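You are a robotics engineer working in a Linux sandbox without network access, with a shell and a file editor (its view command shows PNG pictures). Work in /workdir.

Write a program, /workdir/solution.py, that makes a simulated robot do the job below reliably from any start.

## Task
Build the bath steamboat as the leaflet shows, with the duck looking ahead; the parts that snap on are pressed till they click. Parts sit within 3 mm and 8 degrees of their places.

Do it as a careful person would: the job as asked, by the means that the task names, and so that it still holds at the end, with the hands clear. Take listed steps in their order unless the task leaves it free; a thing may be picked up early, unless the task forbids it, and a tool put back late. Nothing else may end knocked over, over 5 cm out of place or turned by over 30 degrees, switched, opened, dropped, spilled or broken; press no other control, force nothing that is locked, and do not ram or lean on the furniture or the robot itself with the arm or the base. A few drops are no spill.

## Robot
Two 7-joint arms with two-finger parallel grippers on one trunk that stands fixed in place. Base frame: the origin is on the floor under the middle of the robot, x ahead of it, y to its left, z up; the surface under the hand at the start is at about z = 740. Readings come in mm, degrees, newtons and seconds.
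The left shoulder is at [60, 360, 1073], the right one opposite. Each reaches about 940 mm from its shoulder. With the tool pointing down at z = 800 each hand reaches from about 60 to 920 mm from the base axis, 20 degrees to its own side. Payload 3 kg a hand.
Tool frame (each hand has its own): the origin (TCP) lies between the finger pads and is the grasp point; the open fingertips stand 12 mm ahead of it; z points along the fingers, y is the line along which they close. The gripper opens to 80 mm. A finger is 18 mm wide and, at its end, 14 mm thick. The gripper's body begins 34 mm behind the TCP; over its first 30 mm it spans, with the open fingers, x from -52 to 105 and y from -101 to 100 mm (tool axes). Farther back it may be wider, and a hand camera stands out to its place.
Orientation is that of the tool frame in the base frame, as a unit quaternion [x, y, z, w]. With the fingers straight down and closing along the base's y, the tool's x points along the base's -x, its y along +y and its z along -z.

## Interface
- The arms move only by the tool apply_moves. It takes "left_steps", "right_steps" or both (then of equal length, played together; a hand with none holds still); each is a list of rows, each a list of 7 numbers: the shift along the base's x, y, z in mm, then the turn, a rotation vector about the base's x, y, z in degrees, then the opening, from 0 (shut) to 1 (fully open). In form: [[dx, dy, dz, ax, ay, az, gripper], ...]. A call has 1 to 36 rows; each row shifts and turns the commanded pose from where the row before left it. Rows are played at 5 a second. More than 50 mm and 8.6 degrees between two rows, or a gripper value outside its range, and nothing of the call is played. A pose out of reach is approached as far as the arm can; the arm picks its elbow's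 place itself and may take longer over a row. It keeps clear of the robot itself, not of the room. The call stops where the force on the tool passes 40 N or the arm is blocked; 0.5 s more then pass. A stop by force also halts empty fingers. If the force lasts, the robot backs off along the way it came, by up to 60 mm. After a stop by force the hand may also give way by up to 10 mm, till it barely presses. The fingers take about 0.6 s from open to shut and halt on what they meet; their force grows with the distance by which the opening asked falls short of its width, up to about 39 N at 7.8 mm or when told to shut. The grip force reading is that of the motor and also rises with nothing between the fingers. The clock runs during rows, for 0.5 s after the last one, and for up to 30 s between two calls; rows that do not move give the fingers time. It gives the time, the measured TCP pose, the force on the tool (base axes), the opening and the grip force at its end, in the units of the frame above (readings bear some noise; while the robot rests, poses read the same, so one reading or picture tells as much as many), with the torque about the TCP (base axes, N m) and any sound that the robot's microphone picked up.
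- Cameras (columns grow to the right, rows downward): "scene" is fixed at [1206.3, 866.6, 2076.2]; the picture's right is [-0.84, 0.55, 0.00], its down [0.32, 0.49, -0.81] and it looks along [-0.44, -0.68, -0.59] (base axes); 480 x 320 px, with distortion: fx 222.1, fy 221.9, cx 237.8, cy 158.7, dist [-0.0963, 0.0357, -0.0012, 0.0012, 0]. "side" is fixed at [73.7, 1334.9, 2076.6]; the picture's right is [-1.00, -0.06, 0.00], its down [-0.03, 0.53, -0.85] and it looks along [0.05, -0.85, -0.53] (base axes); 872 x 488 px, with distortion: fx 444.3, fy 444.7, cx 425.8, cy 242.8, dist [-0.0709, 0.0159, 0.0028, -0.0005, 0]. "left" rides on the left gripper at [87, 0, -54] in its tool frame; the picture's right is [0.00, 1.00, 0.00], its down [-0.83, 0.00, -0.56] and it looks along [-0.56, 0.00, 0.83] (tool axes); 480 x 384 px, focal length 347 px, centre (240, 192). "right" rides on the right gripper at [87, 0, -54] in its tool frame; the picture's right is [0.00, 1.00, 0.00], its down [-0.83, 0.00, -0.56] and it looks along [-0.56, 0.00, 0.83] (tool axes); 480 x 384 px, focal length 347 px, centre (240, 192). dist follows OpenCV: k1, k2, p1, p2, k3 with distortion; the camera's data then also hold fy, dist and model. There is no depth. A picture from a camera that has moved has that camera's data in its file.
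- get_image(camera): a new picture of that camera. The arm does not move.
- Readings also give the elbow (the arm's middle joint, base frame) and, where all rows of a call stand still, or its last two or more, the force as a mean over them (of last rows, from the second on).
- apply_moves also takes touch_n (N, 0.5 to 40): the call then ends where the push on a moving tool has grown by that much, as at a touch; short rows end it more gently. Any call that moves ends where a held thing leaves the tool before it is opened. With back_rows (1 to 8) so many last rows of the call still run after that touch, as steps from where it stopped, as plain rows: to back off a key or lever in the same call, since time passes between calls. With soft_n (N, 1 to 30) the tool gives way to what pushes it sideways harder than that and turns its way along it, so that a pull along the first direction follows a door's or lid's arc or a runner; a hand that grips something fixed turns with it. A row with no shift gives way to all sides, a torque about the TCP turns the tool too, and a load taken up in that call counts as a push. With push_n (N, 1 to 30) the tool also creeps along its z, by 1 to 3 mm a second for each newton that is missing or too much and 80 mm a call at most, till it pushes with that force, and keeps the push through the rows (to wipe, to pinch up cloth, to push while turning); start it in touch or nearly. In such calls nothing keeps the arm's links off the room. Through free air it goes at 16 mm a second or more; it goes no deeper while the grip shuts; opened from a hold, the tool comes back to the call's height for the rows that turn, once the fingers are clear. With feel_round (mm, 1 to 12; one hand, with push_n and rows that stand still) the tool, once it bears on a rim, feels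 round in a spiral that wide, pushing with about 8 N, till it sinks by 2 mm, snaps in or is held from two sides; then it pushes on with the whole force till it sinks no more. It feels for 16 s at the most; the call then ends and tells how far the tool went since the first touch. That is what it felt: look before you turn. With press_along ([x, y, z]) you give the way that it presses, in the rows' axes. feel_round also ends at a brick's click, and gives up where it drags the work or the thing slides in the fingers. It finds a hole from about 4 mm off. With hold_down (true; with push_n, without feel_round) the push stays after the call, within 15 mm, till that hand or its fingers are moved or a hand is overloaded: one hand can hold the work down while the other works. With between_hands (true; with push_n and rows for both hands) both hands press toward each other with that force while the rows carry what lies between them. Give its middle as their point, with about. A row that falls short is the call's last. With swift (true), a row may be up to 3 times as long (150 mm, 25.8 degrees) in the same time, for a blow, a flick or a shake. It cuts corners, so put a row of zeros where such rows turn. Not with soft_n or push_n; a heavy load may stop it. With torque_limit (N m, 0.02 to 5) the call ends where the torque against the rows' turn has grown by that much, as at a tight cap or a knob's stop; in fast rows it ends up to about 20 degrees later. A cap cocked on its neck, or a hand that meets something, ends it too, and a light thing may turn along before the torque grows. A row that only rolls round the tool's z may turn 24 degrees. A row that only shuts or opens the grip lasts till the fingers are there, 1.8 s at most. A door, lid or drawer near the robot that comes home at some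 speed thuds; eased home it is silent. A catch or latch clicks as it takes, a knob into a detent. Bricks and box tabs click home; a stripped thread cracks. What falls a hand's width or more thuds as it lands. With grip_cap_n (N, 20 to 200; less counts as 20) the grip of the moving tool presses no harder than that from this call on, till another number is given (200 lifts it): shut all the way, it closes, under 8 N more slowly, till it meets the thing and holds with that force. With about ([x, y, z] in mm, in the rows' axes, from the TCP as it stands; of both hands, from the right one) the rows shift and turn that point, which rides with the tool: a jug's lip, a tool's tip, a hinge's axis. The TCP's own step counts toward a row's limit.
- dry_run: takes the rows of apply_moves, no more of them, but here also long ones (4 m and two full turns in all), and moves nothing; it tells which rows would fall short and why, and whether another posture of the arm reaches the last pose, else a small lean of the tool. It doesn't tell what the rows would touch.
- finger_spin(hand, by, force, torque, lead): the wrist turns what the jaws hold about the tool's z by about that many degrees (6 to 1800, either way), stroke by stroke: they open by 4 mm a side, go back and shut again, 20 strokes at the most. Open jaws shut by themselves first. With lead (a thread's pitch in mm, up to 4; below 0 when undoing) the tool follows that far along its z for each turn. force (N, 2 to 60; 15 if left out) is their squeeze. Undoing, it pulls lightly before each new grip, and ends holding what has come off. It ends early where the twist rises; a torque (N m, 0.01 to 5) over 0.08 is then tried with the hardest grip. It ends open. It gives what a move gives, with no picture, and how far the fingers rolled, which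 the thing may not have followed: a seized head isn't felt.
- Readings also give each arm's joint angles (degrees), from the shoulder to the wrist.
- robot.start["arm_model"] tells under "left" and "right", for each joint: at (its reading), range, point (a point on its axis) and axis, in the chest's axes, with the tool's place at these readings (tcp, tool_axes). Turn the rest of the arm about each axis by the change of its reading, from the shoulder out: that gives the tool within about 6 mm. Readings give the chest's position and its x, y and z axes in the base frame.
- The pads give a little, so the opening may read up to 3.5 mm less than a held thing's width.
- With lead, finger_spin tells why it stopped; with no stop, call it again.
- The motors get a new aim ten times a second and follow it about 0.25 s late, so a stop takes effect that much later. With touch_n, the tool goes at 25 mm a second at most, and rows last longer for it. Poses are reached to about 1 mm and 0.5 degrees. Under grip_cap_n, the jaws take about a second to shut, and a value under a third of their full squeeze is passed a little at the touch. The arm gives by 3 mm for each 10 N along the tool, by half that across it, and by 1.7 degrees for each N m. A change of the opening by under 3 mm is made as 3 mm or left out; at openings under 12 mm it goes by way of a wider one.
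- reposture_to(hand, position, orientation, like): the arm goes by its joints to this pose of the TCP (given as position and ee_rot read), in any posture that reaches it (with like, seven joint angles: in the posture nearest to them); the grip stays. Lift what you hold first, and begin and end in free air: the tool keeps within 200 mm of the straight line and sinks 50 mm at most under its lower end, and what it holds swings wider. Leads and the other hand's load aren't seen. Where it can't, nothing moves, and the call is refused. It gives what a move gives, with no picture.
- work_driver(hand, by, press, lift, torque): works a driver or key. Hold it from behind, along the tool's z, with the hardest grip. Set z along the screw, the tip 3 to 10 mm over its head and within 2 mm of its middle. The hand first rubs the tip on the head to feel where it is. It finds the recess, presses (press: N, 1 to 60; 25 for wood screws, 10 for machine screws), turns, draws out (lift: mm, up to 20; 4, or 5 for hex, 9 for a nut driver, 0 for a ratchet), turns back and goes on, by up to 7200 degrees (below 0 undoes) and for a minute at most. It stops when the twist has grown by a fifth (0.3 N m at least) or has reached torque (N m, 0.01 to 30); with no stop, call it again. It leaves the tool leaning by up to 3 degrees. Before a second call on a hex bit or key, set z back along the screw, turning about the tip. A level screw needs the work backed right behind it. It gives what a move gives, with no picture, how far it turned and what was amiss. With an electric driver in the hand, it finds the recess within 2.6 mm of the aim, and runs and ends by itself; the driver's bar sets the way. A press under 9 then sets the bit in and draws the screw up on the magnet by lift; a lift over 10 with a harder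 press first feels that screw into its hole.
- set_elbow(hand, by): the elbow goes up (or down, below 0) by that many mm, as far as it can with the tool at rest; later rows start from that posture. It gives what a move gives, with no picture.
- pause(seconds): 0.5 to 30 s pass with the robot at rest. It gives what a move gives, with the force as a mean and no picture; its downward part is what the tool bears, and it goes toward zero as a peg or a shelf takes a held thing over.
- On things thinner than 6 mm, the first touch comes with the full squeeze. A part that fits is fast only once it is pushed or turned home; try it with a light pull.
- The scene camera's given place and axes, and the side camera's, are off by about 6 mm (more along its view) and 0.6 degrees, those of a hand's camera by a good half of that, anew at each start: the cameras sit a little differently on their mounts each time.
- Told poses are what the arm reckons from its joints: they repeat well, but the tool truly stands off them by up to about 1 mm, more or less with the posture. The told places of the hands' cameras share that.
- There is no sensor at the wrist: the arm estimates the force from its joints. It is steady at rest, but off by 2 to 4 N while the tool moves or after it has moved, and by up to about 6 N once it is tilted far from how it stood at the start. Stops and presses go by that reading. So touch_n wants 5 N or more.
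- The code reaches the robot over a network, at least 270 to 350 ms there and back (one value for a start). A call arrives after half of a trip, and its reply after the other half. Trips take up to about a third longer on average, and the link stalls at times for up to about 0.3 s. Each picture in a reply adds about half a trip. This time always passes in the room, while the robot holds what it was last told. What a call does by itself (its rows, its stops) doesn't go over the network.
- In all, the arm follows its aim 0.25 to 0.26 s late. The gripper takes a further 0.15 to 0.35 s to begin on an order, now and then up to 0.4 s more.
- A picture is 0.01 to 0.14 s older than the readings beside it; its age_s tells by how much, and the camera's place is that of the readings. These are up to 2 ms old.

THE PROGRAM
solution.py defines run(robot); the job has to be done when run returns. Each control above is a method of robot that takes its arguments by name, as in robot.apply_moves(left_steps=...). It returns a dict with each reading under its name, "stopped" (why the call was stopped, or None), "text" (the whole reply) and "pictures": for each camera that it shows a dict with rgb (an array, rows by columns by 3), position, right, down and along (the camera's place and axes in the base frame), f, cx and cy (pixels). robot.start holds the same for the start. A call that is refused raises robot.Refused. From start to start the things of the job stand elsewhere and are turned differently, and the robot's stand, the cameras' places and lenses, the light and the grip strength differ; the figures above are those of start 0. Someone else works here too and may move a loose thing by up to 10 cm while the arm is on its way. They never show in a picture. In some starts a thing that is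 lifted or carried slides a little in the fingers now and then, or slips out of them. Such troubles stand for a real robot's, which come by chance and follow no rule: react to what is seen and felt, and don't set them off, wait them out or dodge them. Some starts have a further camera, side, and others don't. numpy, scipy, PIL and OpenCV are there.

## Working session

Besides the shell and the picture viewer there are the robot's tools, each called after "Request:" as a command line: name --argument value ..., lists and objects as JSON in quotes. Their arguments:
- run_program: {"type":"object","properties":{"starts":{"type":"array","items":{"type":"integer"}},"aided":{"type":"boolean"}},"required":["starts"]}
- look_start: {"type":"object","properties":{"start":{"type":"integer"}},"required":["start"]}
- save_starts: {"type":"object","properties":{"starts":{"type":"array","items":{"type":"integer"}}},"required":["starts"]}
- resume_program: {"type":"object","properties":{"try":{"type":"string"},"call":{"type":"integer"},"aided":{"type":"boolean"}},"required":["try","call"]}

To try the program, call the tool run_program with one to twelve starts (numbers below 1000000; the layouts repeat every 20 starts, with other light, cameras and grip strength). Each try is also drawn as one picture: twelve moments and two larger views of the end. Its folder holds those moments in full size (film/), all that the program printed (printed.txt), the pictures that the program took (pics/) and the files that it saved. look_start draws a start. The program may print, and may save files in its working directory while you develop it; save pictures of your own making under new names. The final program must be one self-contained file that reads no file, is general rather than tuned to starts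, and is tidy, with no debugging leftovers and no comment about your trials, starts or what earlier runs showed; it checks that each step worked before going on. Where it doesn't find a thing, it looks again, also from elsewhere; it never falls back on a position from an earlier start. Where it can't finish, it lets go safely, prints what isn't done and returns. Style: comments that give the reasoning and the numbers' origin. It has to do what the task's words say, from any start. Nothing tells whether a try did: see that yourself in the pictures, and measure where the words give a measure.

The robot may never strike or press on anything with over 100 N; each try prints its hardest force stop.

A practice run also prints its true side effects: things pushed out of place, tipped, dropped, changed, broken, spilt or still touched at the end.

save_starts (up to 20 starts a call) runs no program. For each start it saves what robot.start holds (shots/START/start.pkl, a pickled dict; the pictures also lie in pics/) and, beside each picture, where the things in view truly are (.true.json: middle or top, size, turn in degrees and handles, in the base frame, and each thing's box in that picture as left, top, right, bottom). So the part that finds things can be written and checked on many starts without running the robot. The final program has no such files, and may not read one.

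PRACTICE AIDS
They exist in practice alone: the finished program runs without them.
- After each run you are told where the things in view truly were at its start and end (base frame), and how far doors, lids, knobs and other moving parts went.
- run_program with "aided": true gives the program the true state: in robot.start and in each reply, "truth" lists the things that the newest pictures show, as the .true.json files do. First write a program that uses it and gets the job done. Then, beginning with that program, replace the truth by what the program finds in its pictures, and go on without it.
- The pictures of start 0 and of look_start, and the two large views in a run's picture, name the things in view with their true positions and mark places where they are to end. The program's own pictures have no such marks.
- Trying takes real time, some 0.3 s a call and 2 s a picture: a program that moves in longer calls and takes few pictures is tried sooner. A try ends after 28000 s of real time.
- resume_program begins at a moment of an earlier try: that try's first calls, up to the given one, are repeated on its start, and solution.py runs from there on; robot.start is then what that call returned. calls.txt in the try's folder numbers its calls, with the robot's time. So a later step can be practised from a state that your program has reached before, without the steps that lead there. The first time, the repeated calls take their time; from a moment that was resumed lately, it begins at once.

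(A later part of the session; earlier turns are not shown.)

View /workdir/tmp/v.png

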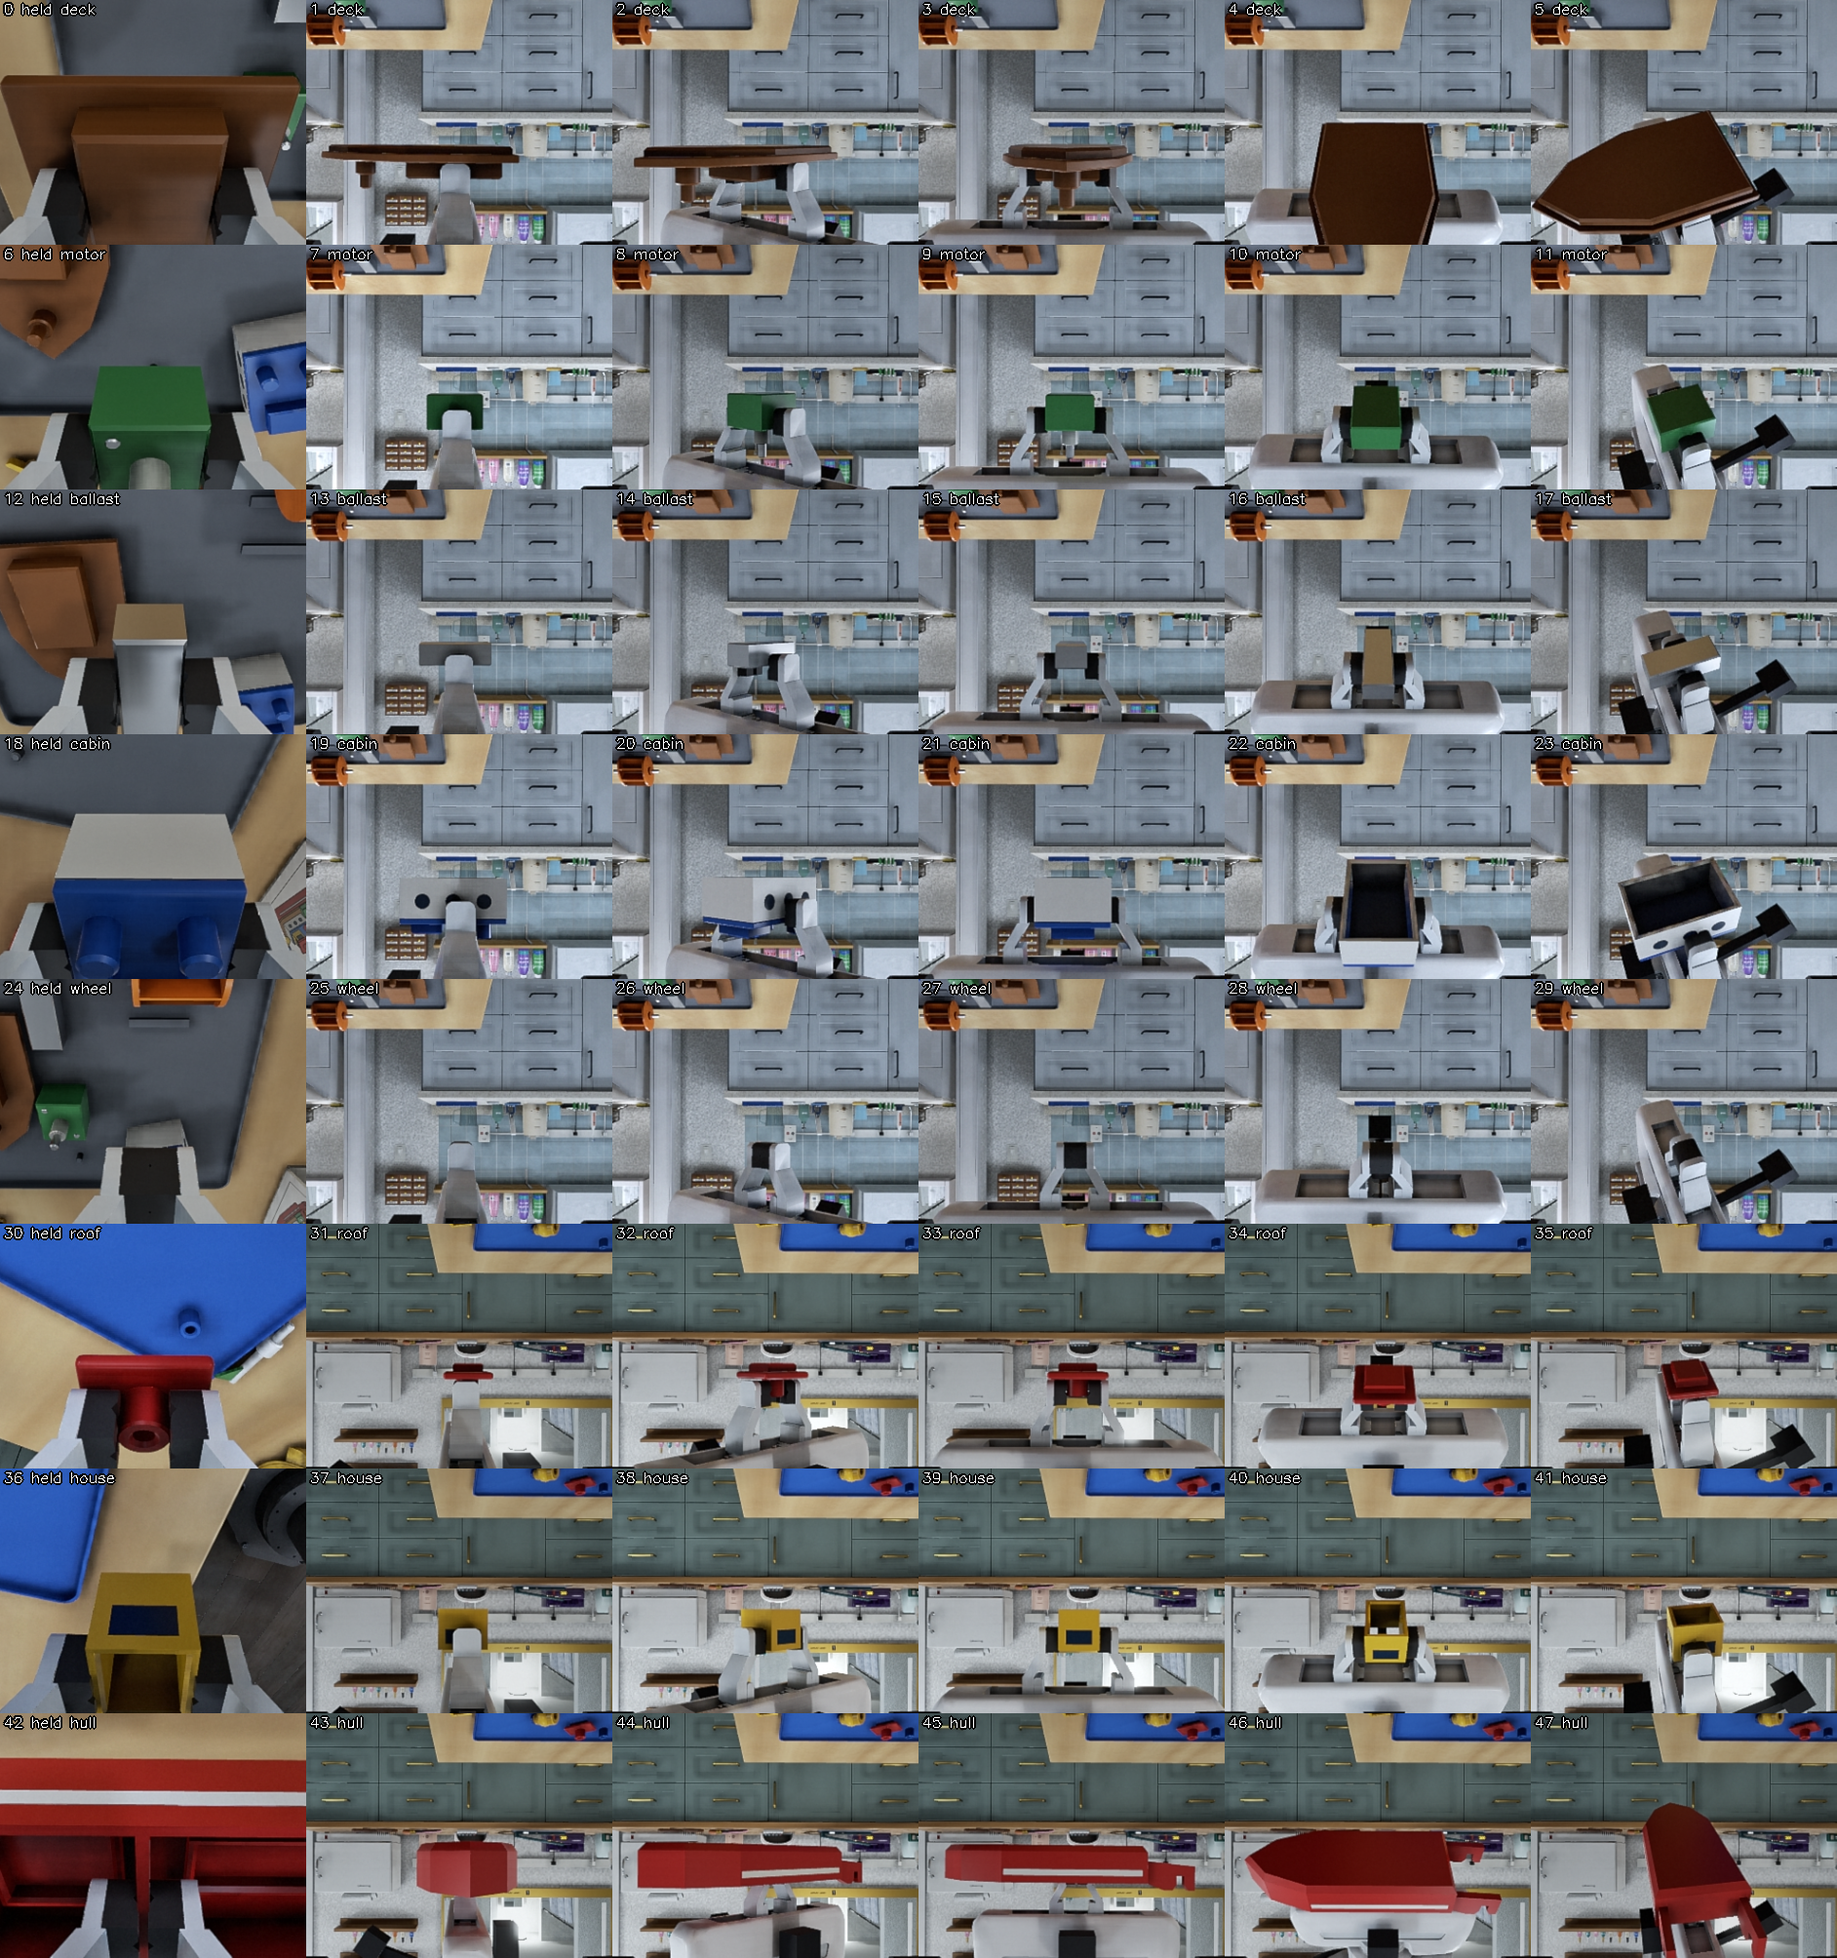

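```bash
cd /workdir && ls -la . src dev tmp runs && wc -l src/* dev/*
```

```text
.:
total 60
drwxr-xr-x  9 agent agent  4096 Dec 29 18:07 .
drwxr-xr-x 22 root  root   4096 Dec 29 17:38 ..
drwxr-xr-x  2 agent agent  4096 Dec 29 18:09 dev
drwxr-xr-x  2 agent agent  4096 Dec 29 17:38 pics
drwxr-xr-x  7 agent agent  4096 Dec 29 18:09 runs
drwxr-xr-x 22 agent agent  4096 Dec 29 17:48 shots
-rw-r--r--  1 agent agent 20374 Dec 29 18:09 solution.py
drwxr-xr-x  2 agent agent  4096 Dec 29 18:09 src
drwxr-xr-x  3 agent agent  4096 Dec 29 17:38 start0
drwxr-xr-x  2 agent agent  4096 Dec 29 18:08 tmp

dev:
total 68
drwxr-xr-x 2 agent agent 4096 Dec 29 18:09 .
drwxr-xr-x 9 agent agent 4096 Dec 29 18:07 ..
-rw-r--r-- 1 agent agent 2418 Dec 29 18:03 ba.py
-rw-r--r-- 1 agent agent 2217 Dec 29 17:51 base.py
-rw-r--r-- 1 agent agent  526 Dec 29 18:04 crop.py
-rw-r--r-- 1 agent agent 4117 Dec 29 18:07 dimfit.py
-rw-r--r-- 1 agent agent  530 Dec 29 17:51 e1.py
-rw-r--r-- 1 agent agent  926 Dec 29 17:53 e2.py
-rw-r--r-- 1 agent agent 1462 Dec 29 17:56 e3.py
-rw-r--r-- 1 agent agent 2247 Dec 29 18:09 e4.py
-rw-r--r-- 1 agent agent 2593 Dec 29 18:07 fit1.py
-rw-r--r-- 1 agent agent 2667 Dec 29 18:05 ortho.py
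-rw-r--r-- 1 agent agent 5175 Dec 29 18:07 pmodels.py
-rw-r--r-- 1 agent agent 1016 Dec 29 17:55 view.py
-rw-r--r-- 1 agent agent 2834 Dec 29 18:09 xarm.py

runs:
total 28
drwxr-xr-x 7 agent agent 4096 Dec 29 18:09 .
drwxr-xr-x 9 agent agent 4096 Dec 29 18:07 ..
drwxr-xr-x 3 agent agent 4096 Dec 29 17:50 002_start1
drwxr-xr-x 4 agent agent 4096 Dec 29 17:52 003_start0
drwxr-xr-x 4 agent agent 4096 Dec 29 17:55 004_start0
drwxr-xr-x 4 agent agent 4096 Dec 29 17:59 005_start0
drwxr-xr-x 4 agent agent 4096 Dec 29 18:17 006_start0

src:
total 28
drwxr-xr-x 2 agent agent 4096 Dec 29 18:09 .
drwxr-xr-x 9 agent agent 4096 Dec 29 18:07 ..
-rw-r--r-- 1 agent agent 6662 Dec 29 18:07 a_geom.py
-rw-r--r-- 1 agent agent 5931 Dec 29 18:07 c_see.py
-rw-r--r-- 1 agent agent 2700 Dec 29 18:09 d_arm.py

tmp:
total 19640
drwxr-xr-x 2 agent agent    4096 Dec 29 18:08 .
drwxr-xr-x 9 agent agent    4096 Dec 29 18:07 ..
-rw-r--r-- 1 agent agent 1418408 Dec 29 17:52 a.png
-rw-r--r-- 1 agent agent 3142103 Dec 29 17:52 b.png
-rw-r--r-- 1 agent agent    9177 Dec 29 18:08 fit1.pkl
-rw-r--r-- 1 agent agent 2387139 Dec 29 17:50 mL0.png
-rw-r--r-- 1 agent agent 2589460 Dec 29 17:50 mL1.png
-rw-r--r-- 1 agent agent 2521988 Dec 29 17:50 mR0.png
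-rw-r--r-- 1 agent agent 2315106 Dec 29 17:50 mR1.png
-rw-r--r-- 1 agent agent 5698023 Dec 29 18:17 v.png
  166 src/a_geom.py
  108 src/c_see.py
   47 src/d_arm.py
   39 dev/ba.py
   38 dev/base.py
   12 dev/crop.py
   62 dev/dimfit.py
   13 dev/e1.py
   17 dev/e2.py
   34 dev/e3.py
   32 dev/e4.py
   32 dev/fit1.py
   41 dev/ortho.py
   66 dev/pmodels.py
   17 dev/view.py
   47 dev/xarm.py
  771 total
```

```bash
cd /workdir && cat src/a_geom.py src/c_see.py src/d_arm.py
```

```text
import itertools

import cv2
import numpy as np
from scipy.spatial import ConvexHull, cKDTree
from scipy.spatial.transform import Rotation

# ======================================================================================
# Poses (4 x 4 matrices, mm and degrees) and shapes made of convex solids
# ======================================================================================

X, Y, Z = np.eye(3)


def unit(v):
    v = np.asarray(v, float)
    return v / np.maximum(np.linalg.norm(v, axis=-1, keepdims=True), 1e-12)


def pose(place=(0, 0, 0), axes=None):
    T = np.eye(4)
    T[:3, 3] = place
    if axes is not None:
        T[:3, :3] = axes
    return T


def shift(x=0.0, y=0.0, z=0.0):
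    return pose((x, y, z))


def turn(axis, degrees):
    return pose(axes=Rotation.from_rotvec(unit(axis) * degrees, degrees=True).as_matrix())


def inv(T):
    return pose(-T[:3, :3].T @ T[:3, 3], T[:3, :3].T)


def apply(T, points):
    return np.asarray(points, float) @ T[:3, :3].T + T[:3, 3]


def rotvec(T):
    return Rotation.from_matrix(T[..., :3, :3]).as_rotvec(degrees=True)


def nudge(T, step):
    """T, shifted by step[:3] and turned by the rotation vector step[3:] about its own origin."""
    return pose(T[:3, 3] + step[:3], Rotation.from_rotvec(step[3:], degrees=True).as_matrix() @ T[:3, :3])


def difference(A, B):
    """The step that nudges B onto A."""
    return np.r_[A[:3, 3] - B[:3, 3], rotvec(A @ inv(B))]


def gap(A, B):
    """How far two poses are apart: (mm, degrees)."""
    step = difference(A, B)
    return np.linalg.norm(step[:3]), np.linalg.norm(step[3:])


def angle_between(a, b):
    return np.degrees(np.arccos(np.clip(unit(a) @ unit(b), -1, 1)))


def heading(v):
    return np.degrees(np.arctan2(v[1], v[0]))


def box(xs, ys, zs):
    return np.array(list(itertools.product(xs, ys, zs)), float)


def prism(outline, zs):
    return np.array([(x, y, z) for z in zs for x, y in outline], float)


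def plate(outline, ys):
    """A prism along y; its outline is given as (x, z)."""
    return prism(outline, ys)[:, [0, 2, 1]]


def lathe(*profile, at=(0, 0), sides=20):
    """A solid of revolution about z through the (radius, z) points of its profile."""
    a = np.arange(sides) * 2 * np.pi / sides
    grow = 1 + (np.pi / sides) ** 2 / 3          # the polygon gets the circle's mean width
    return np.vstack([np.c_[at[0] + r * grow * np.cos(a), at[1] + r * grow * np.sin(a), np.full(sides, z)]
                      for r, z in profile])


def rod(radius, z0, z1, **options):
    return lathe((radius, z0), (radius, z1), **options)


def egg(centre, radii, bands=10):
    up = (np.arange(bands) + 0.5) * np.pi / bands
    ball = lathe(*zip(np.sin(up), np.cos(up)), sides=2 * bands)
    return ball * (1 + (np.pi / 2 / bands) ** 2 / 3) * radii + centre


class Shape:
    """A rigid thing: convex solids, each given as (colour, corner points)."""

    def __init__(self, solids, spacing=1.5):
        self.colours = [colour for colour, _ in solids]
        self.solids = [np.asarray(points, float) for _, points in solids]
        self.corners = np.vstack(self.solids)
        planes, self.faces, edges, first = [], [], [], 0
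        for k, points in enumerate(self.solids):
            hull = ConvexHull(points)
            _, some, face_of = np.unique(np.round(hull.equations, 4) + 0.0, axis=0,
                                         return_index=True, return_inverse=True)
            base = sum(map(len, planes))
            planes.append(hull.equations[some])
            for i, neighbours in enumerate(hull.neighbors):
                for corner, j in enumerate(neighbours):
                    if i < j and face_of[i] != face_of[j]:
                        ends = first + np.delete(hull.simplices[i], corner)
                        edges.append((*ends, base + face_of[i], base + face_of[j], k))
            first += len(points)
        self.plane_start = np.cumsum([0] + [len(p) for p in planes])[:-1]
        self.planes = np.vstack(planes)
        self.middle = (self.corners.min(0) + self.corners.max(0)) / 2
        self.radius = np.linalg.norm(self.corners - self.middle, axis=1).max()
        self._sample_edges(np.array(edges), spacing)

    def _sample_edges(self, edges, spacing):
        a, b = self.corners[edges[:, 0]], self.corners[edges[:, 1]]
        length = np.linalg.norm(b - a, axis=1)
        count = np.maximum(1, np.round(length / spacing)).astype(int)
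        which = np.repeat(np.arange(len(edges)), count)
        part = np.concatenate([(np.arange(n) + 0.5) / n for n in count])
        points = a[which] + (b - a)[which] * part[:, None]
        n1, n2 = self.planes[edges[which, 2], :3], self.planes[edges[which, 3], :3]
        solid = edges[which, 4]
        # Where two solids of one colour meet flush, or one is buried in another, no edge shows.
        same = np.equal.outer(self.colours, self.colours)[solid] & (solid[:, None] != np.arange(len(self.solids)))
        sharp = (n1 * n2).sum(1) < 0.8
        def within(offset): return ((self.depths(points + 0.2 * offset) < 0) & same).any(1)
        flush = sharp & (within(n1 - n2) | within(n2 - n1)) & ~within(n1 + n2)
        keep = ~flush & (self.depths(points).min(1) > -0.25)
        self.edge = dict(point=points, along=unit(b - a)[which], n1=n1, n2=n2, sharp=sharp, solid=solid,
                         length=(length / count)[which], ends=edges[which, :2], part=part)
        self.edge = {key: value[keep] for key, value in self.edge.items()}

    def depths(self, points):
        """For each point and solid: about how far the point is outside (below 0: inside)."""
        return np.maximum.reduceat(points @ self.planes[:, :3].T + self.planes[:, 3], self.plane_start, axis=1)

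    def hides(self, eye, points, shrink=0.12):
        """Which points have one of the solids between them and the eye (all in the shape's frame)."""
        hidden = np.zeros(len(points), bool)
        rays = points - eye
        t = np.clip(rays @ (self.middle - eye) / (rays * rays).sum(1), 0, 1)
        near = np.linalg.norm(eye + t[:, None] * rays - self.middle, axis=1) < self.radius
        if near.any():
            start = (self.planes[:, :3] @ eye + self.planes[:, 3] + shrink).astype('f')
            rate = (rays[near] @ self.planes[:, :3].T).astype('f')
            rate[rate == 0] = 1e-9
            t = -start / rate
            enter = np.maximum.reduceat(np.where(rate < 0, t, 0), self.plane_start, axis=1)
            leave = np.minimum.reduceat(np.where(rate > 0, t, 1), self.plane_start, axis=1)
            hidden[near] = (np.maximum(enter, 0) < np.minimum(leave, 1)).any(1)
        return hidden
# ======================================================================================
# Pictures, and fitting shapes to their edges
# ======================================================================================

# The hand camera's nominal pose in the tool frame (columns: right, down, along).
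CAMERA = pose((86.7, 0, -53.9), Rotation.from_matrix([[0, -0.827, -0.562], [1, 0, 0], [0, -0.562, 0.827]]).as_matrix())


class View:
    """One picture with the place of its camera."""

    def __init__(self, picture, mount=np.eye(4)):
        self.rgb = picture['rgb']
        axes = np.array([picture['right'], picture['down'], picture['along']]).T
        self.told = pose(picture['position'], Rotation.from_matrix(axes).as_matrix())
        self.tool = self.told @ inv(CAMERA)
        self.camera = self.told @ mount
        self.f, self.centre = picture['f'], np.array([picture['cx'], picture['cy']]) - 0.5
        self.size = np.array(self.rgb.shape[1::-1])
        # Colour counts for more than brightness, since shadows change the brightness alone.
        rgb = np.sqrt(self.rgb.astype('f') / 255 + 0.02)
        grey = rgb.mean(2, keepdims=True)
        self.tones = cv2.GaussianBlur(grey + 2.0 * (rgb - grey), (0, 0), 0.6)

    def project(self, points):
        local = apply(inv(self.camera), points)
        return local[..., :2] / np.maximum(local[..., 2:], 1e-3) * self.f + self.centre

    def shows(self, pixels, border=3):
        return ((pixels > border) & (pixels < self.size - 1 - border)).all(-1)

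    def on_level(self, pixels, z):
        """Where the rays through these pixels meet the height z."""
        rays = np.c_[(np.reshape(pixels, (-1, 2)) - self.centre) / self.f, np.ones(np.size(pixels) // 2)]
        rays = rays @ self.camera[:3, :3].T
        return self.camera[:3, 3] + rays * ((z - self.camera[2, 3]) / np.minimum(rays[:, 2], -1e-3))[:, None]


def sample(image, pixels):
    flat = pixels.reshape(len(pixels), -1, 2).astype('f')
    values = cv2.remap(image, flat, None, cv2.INTER_LINEAR, borderMode=cv2.BORDER_REPLICATE)
    return values.reshape(pixels.shape[:-1] + image.shape[2:])


class Edges:
    """The edges that a shape shows in a view, and the steps of colour found across them."""

    def __init__(self, view, shape, T, reach, screens=(), most=500):
        edge, eye = shape.edge, apply(inv(T), view.camera[:3, 3])
        to_eye = unit(eye - edge['point'])
        front1, front2 = (edge['n1'] * to_eye).sum(1), (edge['n2'] * to_eye).sum(1)
        outline = (front1 > 0) != (front2 > 0)
        crease = edge['sharp'] & (np.minimum(front1, front2) > 0.15)
        index = np.flatnonzero((outline | crease) & view.shows(view.project(apply(T, edge['point']))))
        stride = max(1, len(index) // most)
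        index = index[::stride]
        index = index[~shape.hides(eye, edge['point'][index])]
        for other, place in screens:
            to_other = inv(place) @ T
            index = index[~other.hides(apply(to_other, eye), apply(to_other, edge['point'][index]))]
        self.view, self.index, self.local, self.outline = view, index, edge['point'][index], outline[index]
        self.pixel = view.project(apply(T, self.local))
        along = view.project(apply(T, self.local + 0.1 * edge['along'][index])) - self.pixel
        self.length = np.linalg.norm(along, axis=1) * 10 * edge['length'][index] * stride       # px of edge
        along = unit(along)
        outward = view.project(apply(T, self.local + 0.1 * (edge['n1'] + edge['n2'])[index])) - self.pixel
        self.normal = along[:, ::-1] * [1, -1]
        self.normal *= np.where((self.normal * outward).sum(1) < 0, -1, 1)[:, None]
        self.offset, self.strength = np.zeros((2, len(index), 1))
        if len(index):
            self._find_steps(along, int(np.ceil(reach)))

    def _find_steps(self, along, reach):
        """Keeps the three strongest steps on each normal, to a fraction of a pixel."""
        across = np.arange(-reach - 2, reach + 3)
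        grid = (self.pixel[:, None, None] + across[:, None, None] * self.normal[:, None, None]
                + np.array([-1.5, 0, 1.5])[:, None] * along[:, None, None])
        profile = sample(self.view.tones, grid).mean(2)
        slope = np.linalg.norm(profile[:, 2:] - profile[:, :-2], axis=2)
        before, here, after = slope[:, :-2], slope[:, 1:-1], slope[:, 2:]
        peak = np.where((here >= before) & (here > after), here, 0)
        fine = across[2:-2] + 0.5 * (before - after) / np.minimum(before - 2 * here + after, -1e-6)
        best = np.argsort(-peak, axis=1)[:, :3]
        peak = np.take_along_axis(peak, best, 1)
        self.offset = np.where(peak > 0, np.take_along_axis(fine, best, 1), 0)
        # Grain makes steps of about 0.02, a real edge 0.1 and more.
        self.strength = peak ** 2 / (peak ** 2 + 0.07 ** 2) * np.sqrt(peak / (peak[:, :1] + 1e-6))

    def misses(self, T, spread):
        """For the pose T: how far each edge is from the step it likely belongs to (px), and how surely."""
        moved = ((self.view.project(apply(T, self.local)) - self.pixel) * self.normal).sum(1)
        miss = self.offset - moved[:, None]
        odds = self.strength * np.exp(-0.5 * (miss / spread) ** 2)
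        total = odds.sum(1) + 1e-9
        return (odds * miss).sum(1) / total, total / (total + 0.3)

    def slopes(self, T):
        """Pixels along the normals for each mm that the points move, and the points themselves."""
        world = apply(T, self.local)
        local = apply(inv(self.view.camera), world)
        depth = local[:, 2:]
        rate = np.c_[self.normal, -(self.normal * local[:, :2]).sum(1) / depth[:, 0]] * self.view.f / depth
        return rate @ self.view.camera[:3, :3].T, world


def step_slopes(rate, points, origin):
    """Pixels for each of the six parts of a step about origin (see nudge)."""
    return np.c_[rate, np.radians(np.cross(points - origin, rate))]
# ======================================================================================
# The arms: kinematics and moves
# ======================================================================================

DOWN = pose(axes=np.diag([-1.0, 1.0, -1.0]))       # fingers down, camera toward the robot


class Chain:
    """An arm's joints, from the model that the robot gives."""

    def __init__(self, model, chest):
        self.at = np.array(model['at'])
        self.low, self.high = np.array(model['range']).T
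        self.axes, self.points = unit(model['axis']), apply(chest, model['point'])
        self.tool = chest @ pose(model['tcp'], Rotation.from_matrix(np.array(model['tool_axes']).T).as_matrix())
        self.cross = np.array([np.cross(np.eye(3), axis) for axis in self.axes])
        self.shoulder = self.points[0]

    def forward(self, joints):
        """For rows of joint angles: the tool's poses, and each joint's axis and a point on it."""
        angle = np.radians(joints - self.at)[..., None, None]
        turns = np.eye(3) + np.sin(angle) * self.cross + (1 - np.cos(angle)) * (self.cross @ self.cross)
        R, p = np.eye(3), np.zeros(3)
        axes, points = np.zeros((2, len(joints), 7, 3))
        for j in range(7):
            axes[:, j], points[:, j] = R @ self.axes[j], R @ self.points[j] + p
            R = R @ turns[:, j]
            p = points[:, j] - R @ self.points[j]
        T = np.tile(np.eye(4), (len(joints), 1, 1))
        T[:, :3, :3], T[:, :3, 3] = R @ self.tool[:3, :3], R @ self.tool[:3, 3] + p
        return T, axes, points

    def solve(self, goals, joints, rounds=25):
        """Damped least squares from the given joints. Gives the joints and the miss in mm."""
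        joints = np.array(np.broadcast_to(joints, (len(goals), 7)), float)
        lever = 200                                  # mm that a radian of the tool's turn counts for
        for k in range(rounds + 1):
            T, axes, points = self.forward(joints)
            twist = Rotation.from_matrix(goals[:, :3, :3] @ T[:, :3, :3].transpose(0, 2, 1)).as_rotvec()
            miss = np.c_[goals[:, :3, 3] - T[:, :3, 3], lever * twist]
            size = np.linalg.norm(miss, axis=1)
            if k == rounds or size.max() < 0.05:
                return joints, size
            J = np.concatenate([np.cross(axes, T[:, None, :3, 3] - points), lever * axes], axis=2)
            damping = (20 + 0.1 * size ** 2)[:, None, None] * np.eye(6)
            step = np.degrees(J @ np.linalg.solve(J.transpose(0, 2, 1) @ J + damping, miss[..., None]))[..., 0]
            joints = np.clip(joints + step / np.maximum(1, abs(step).max(1, keepdims=True) / 25), self.low, self.high)
```

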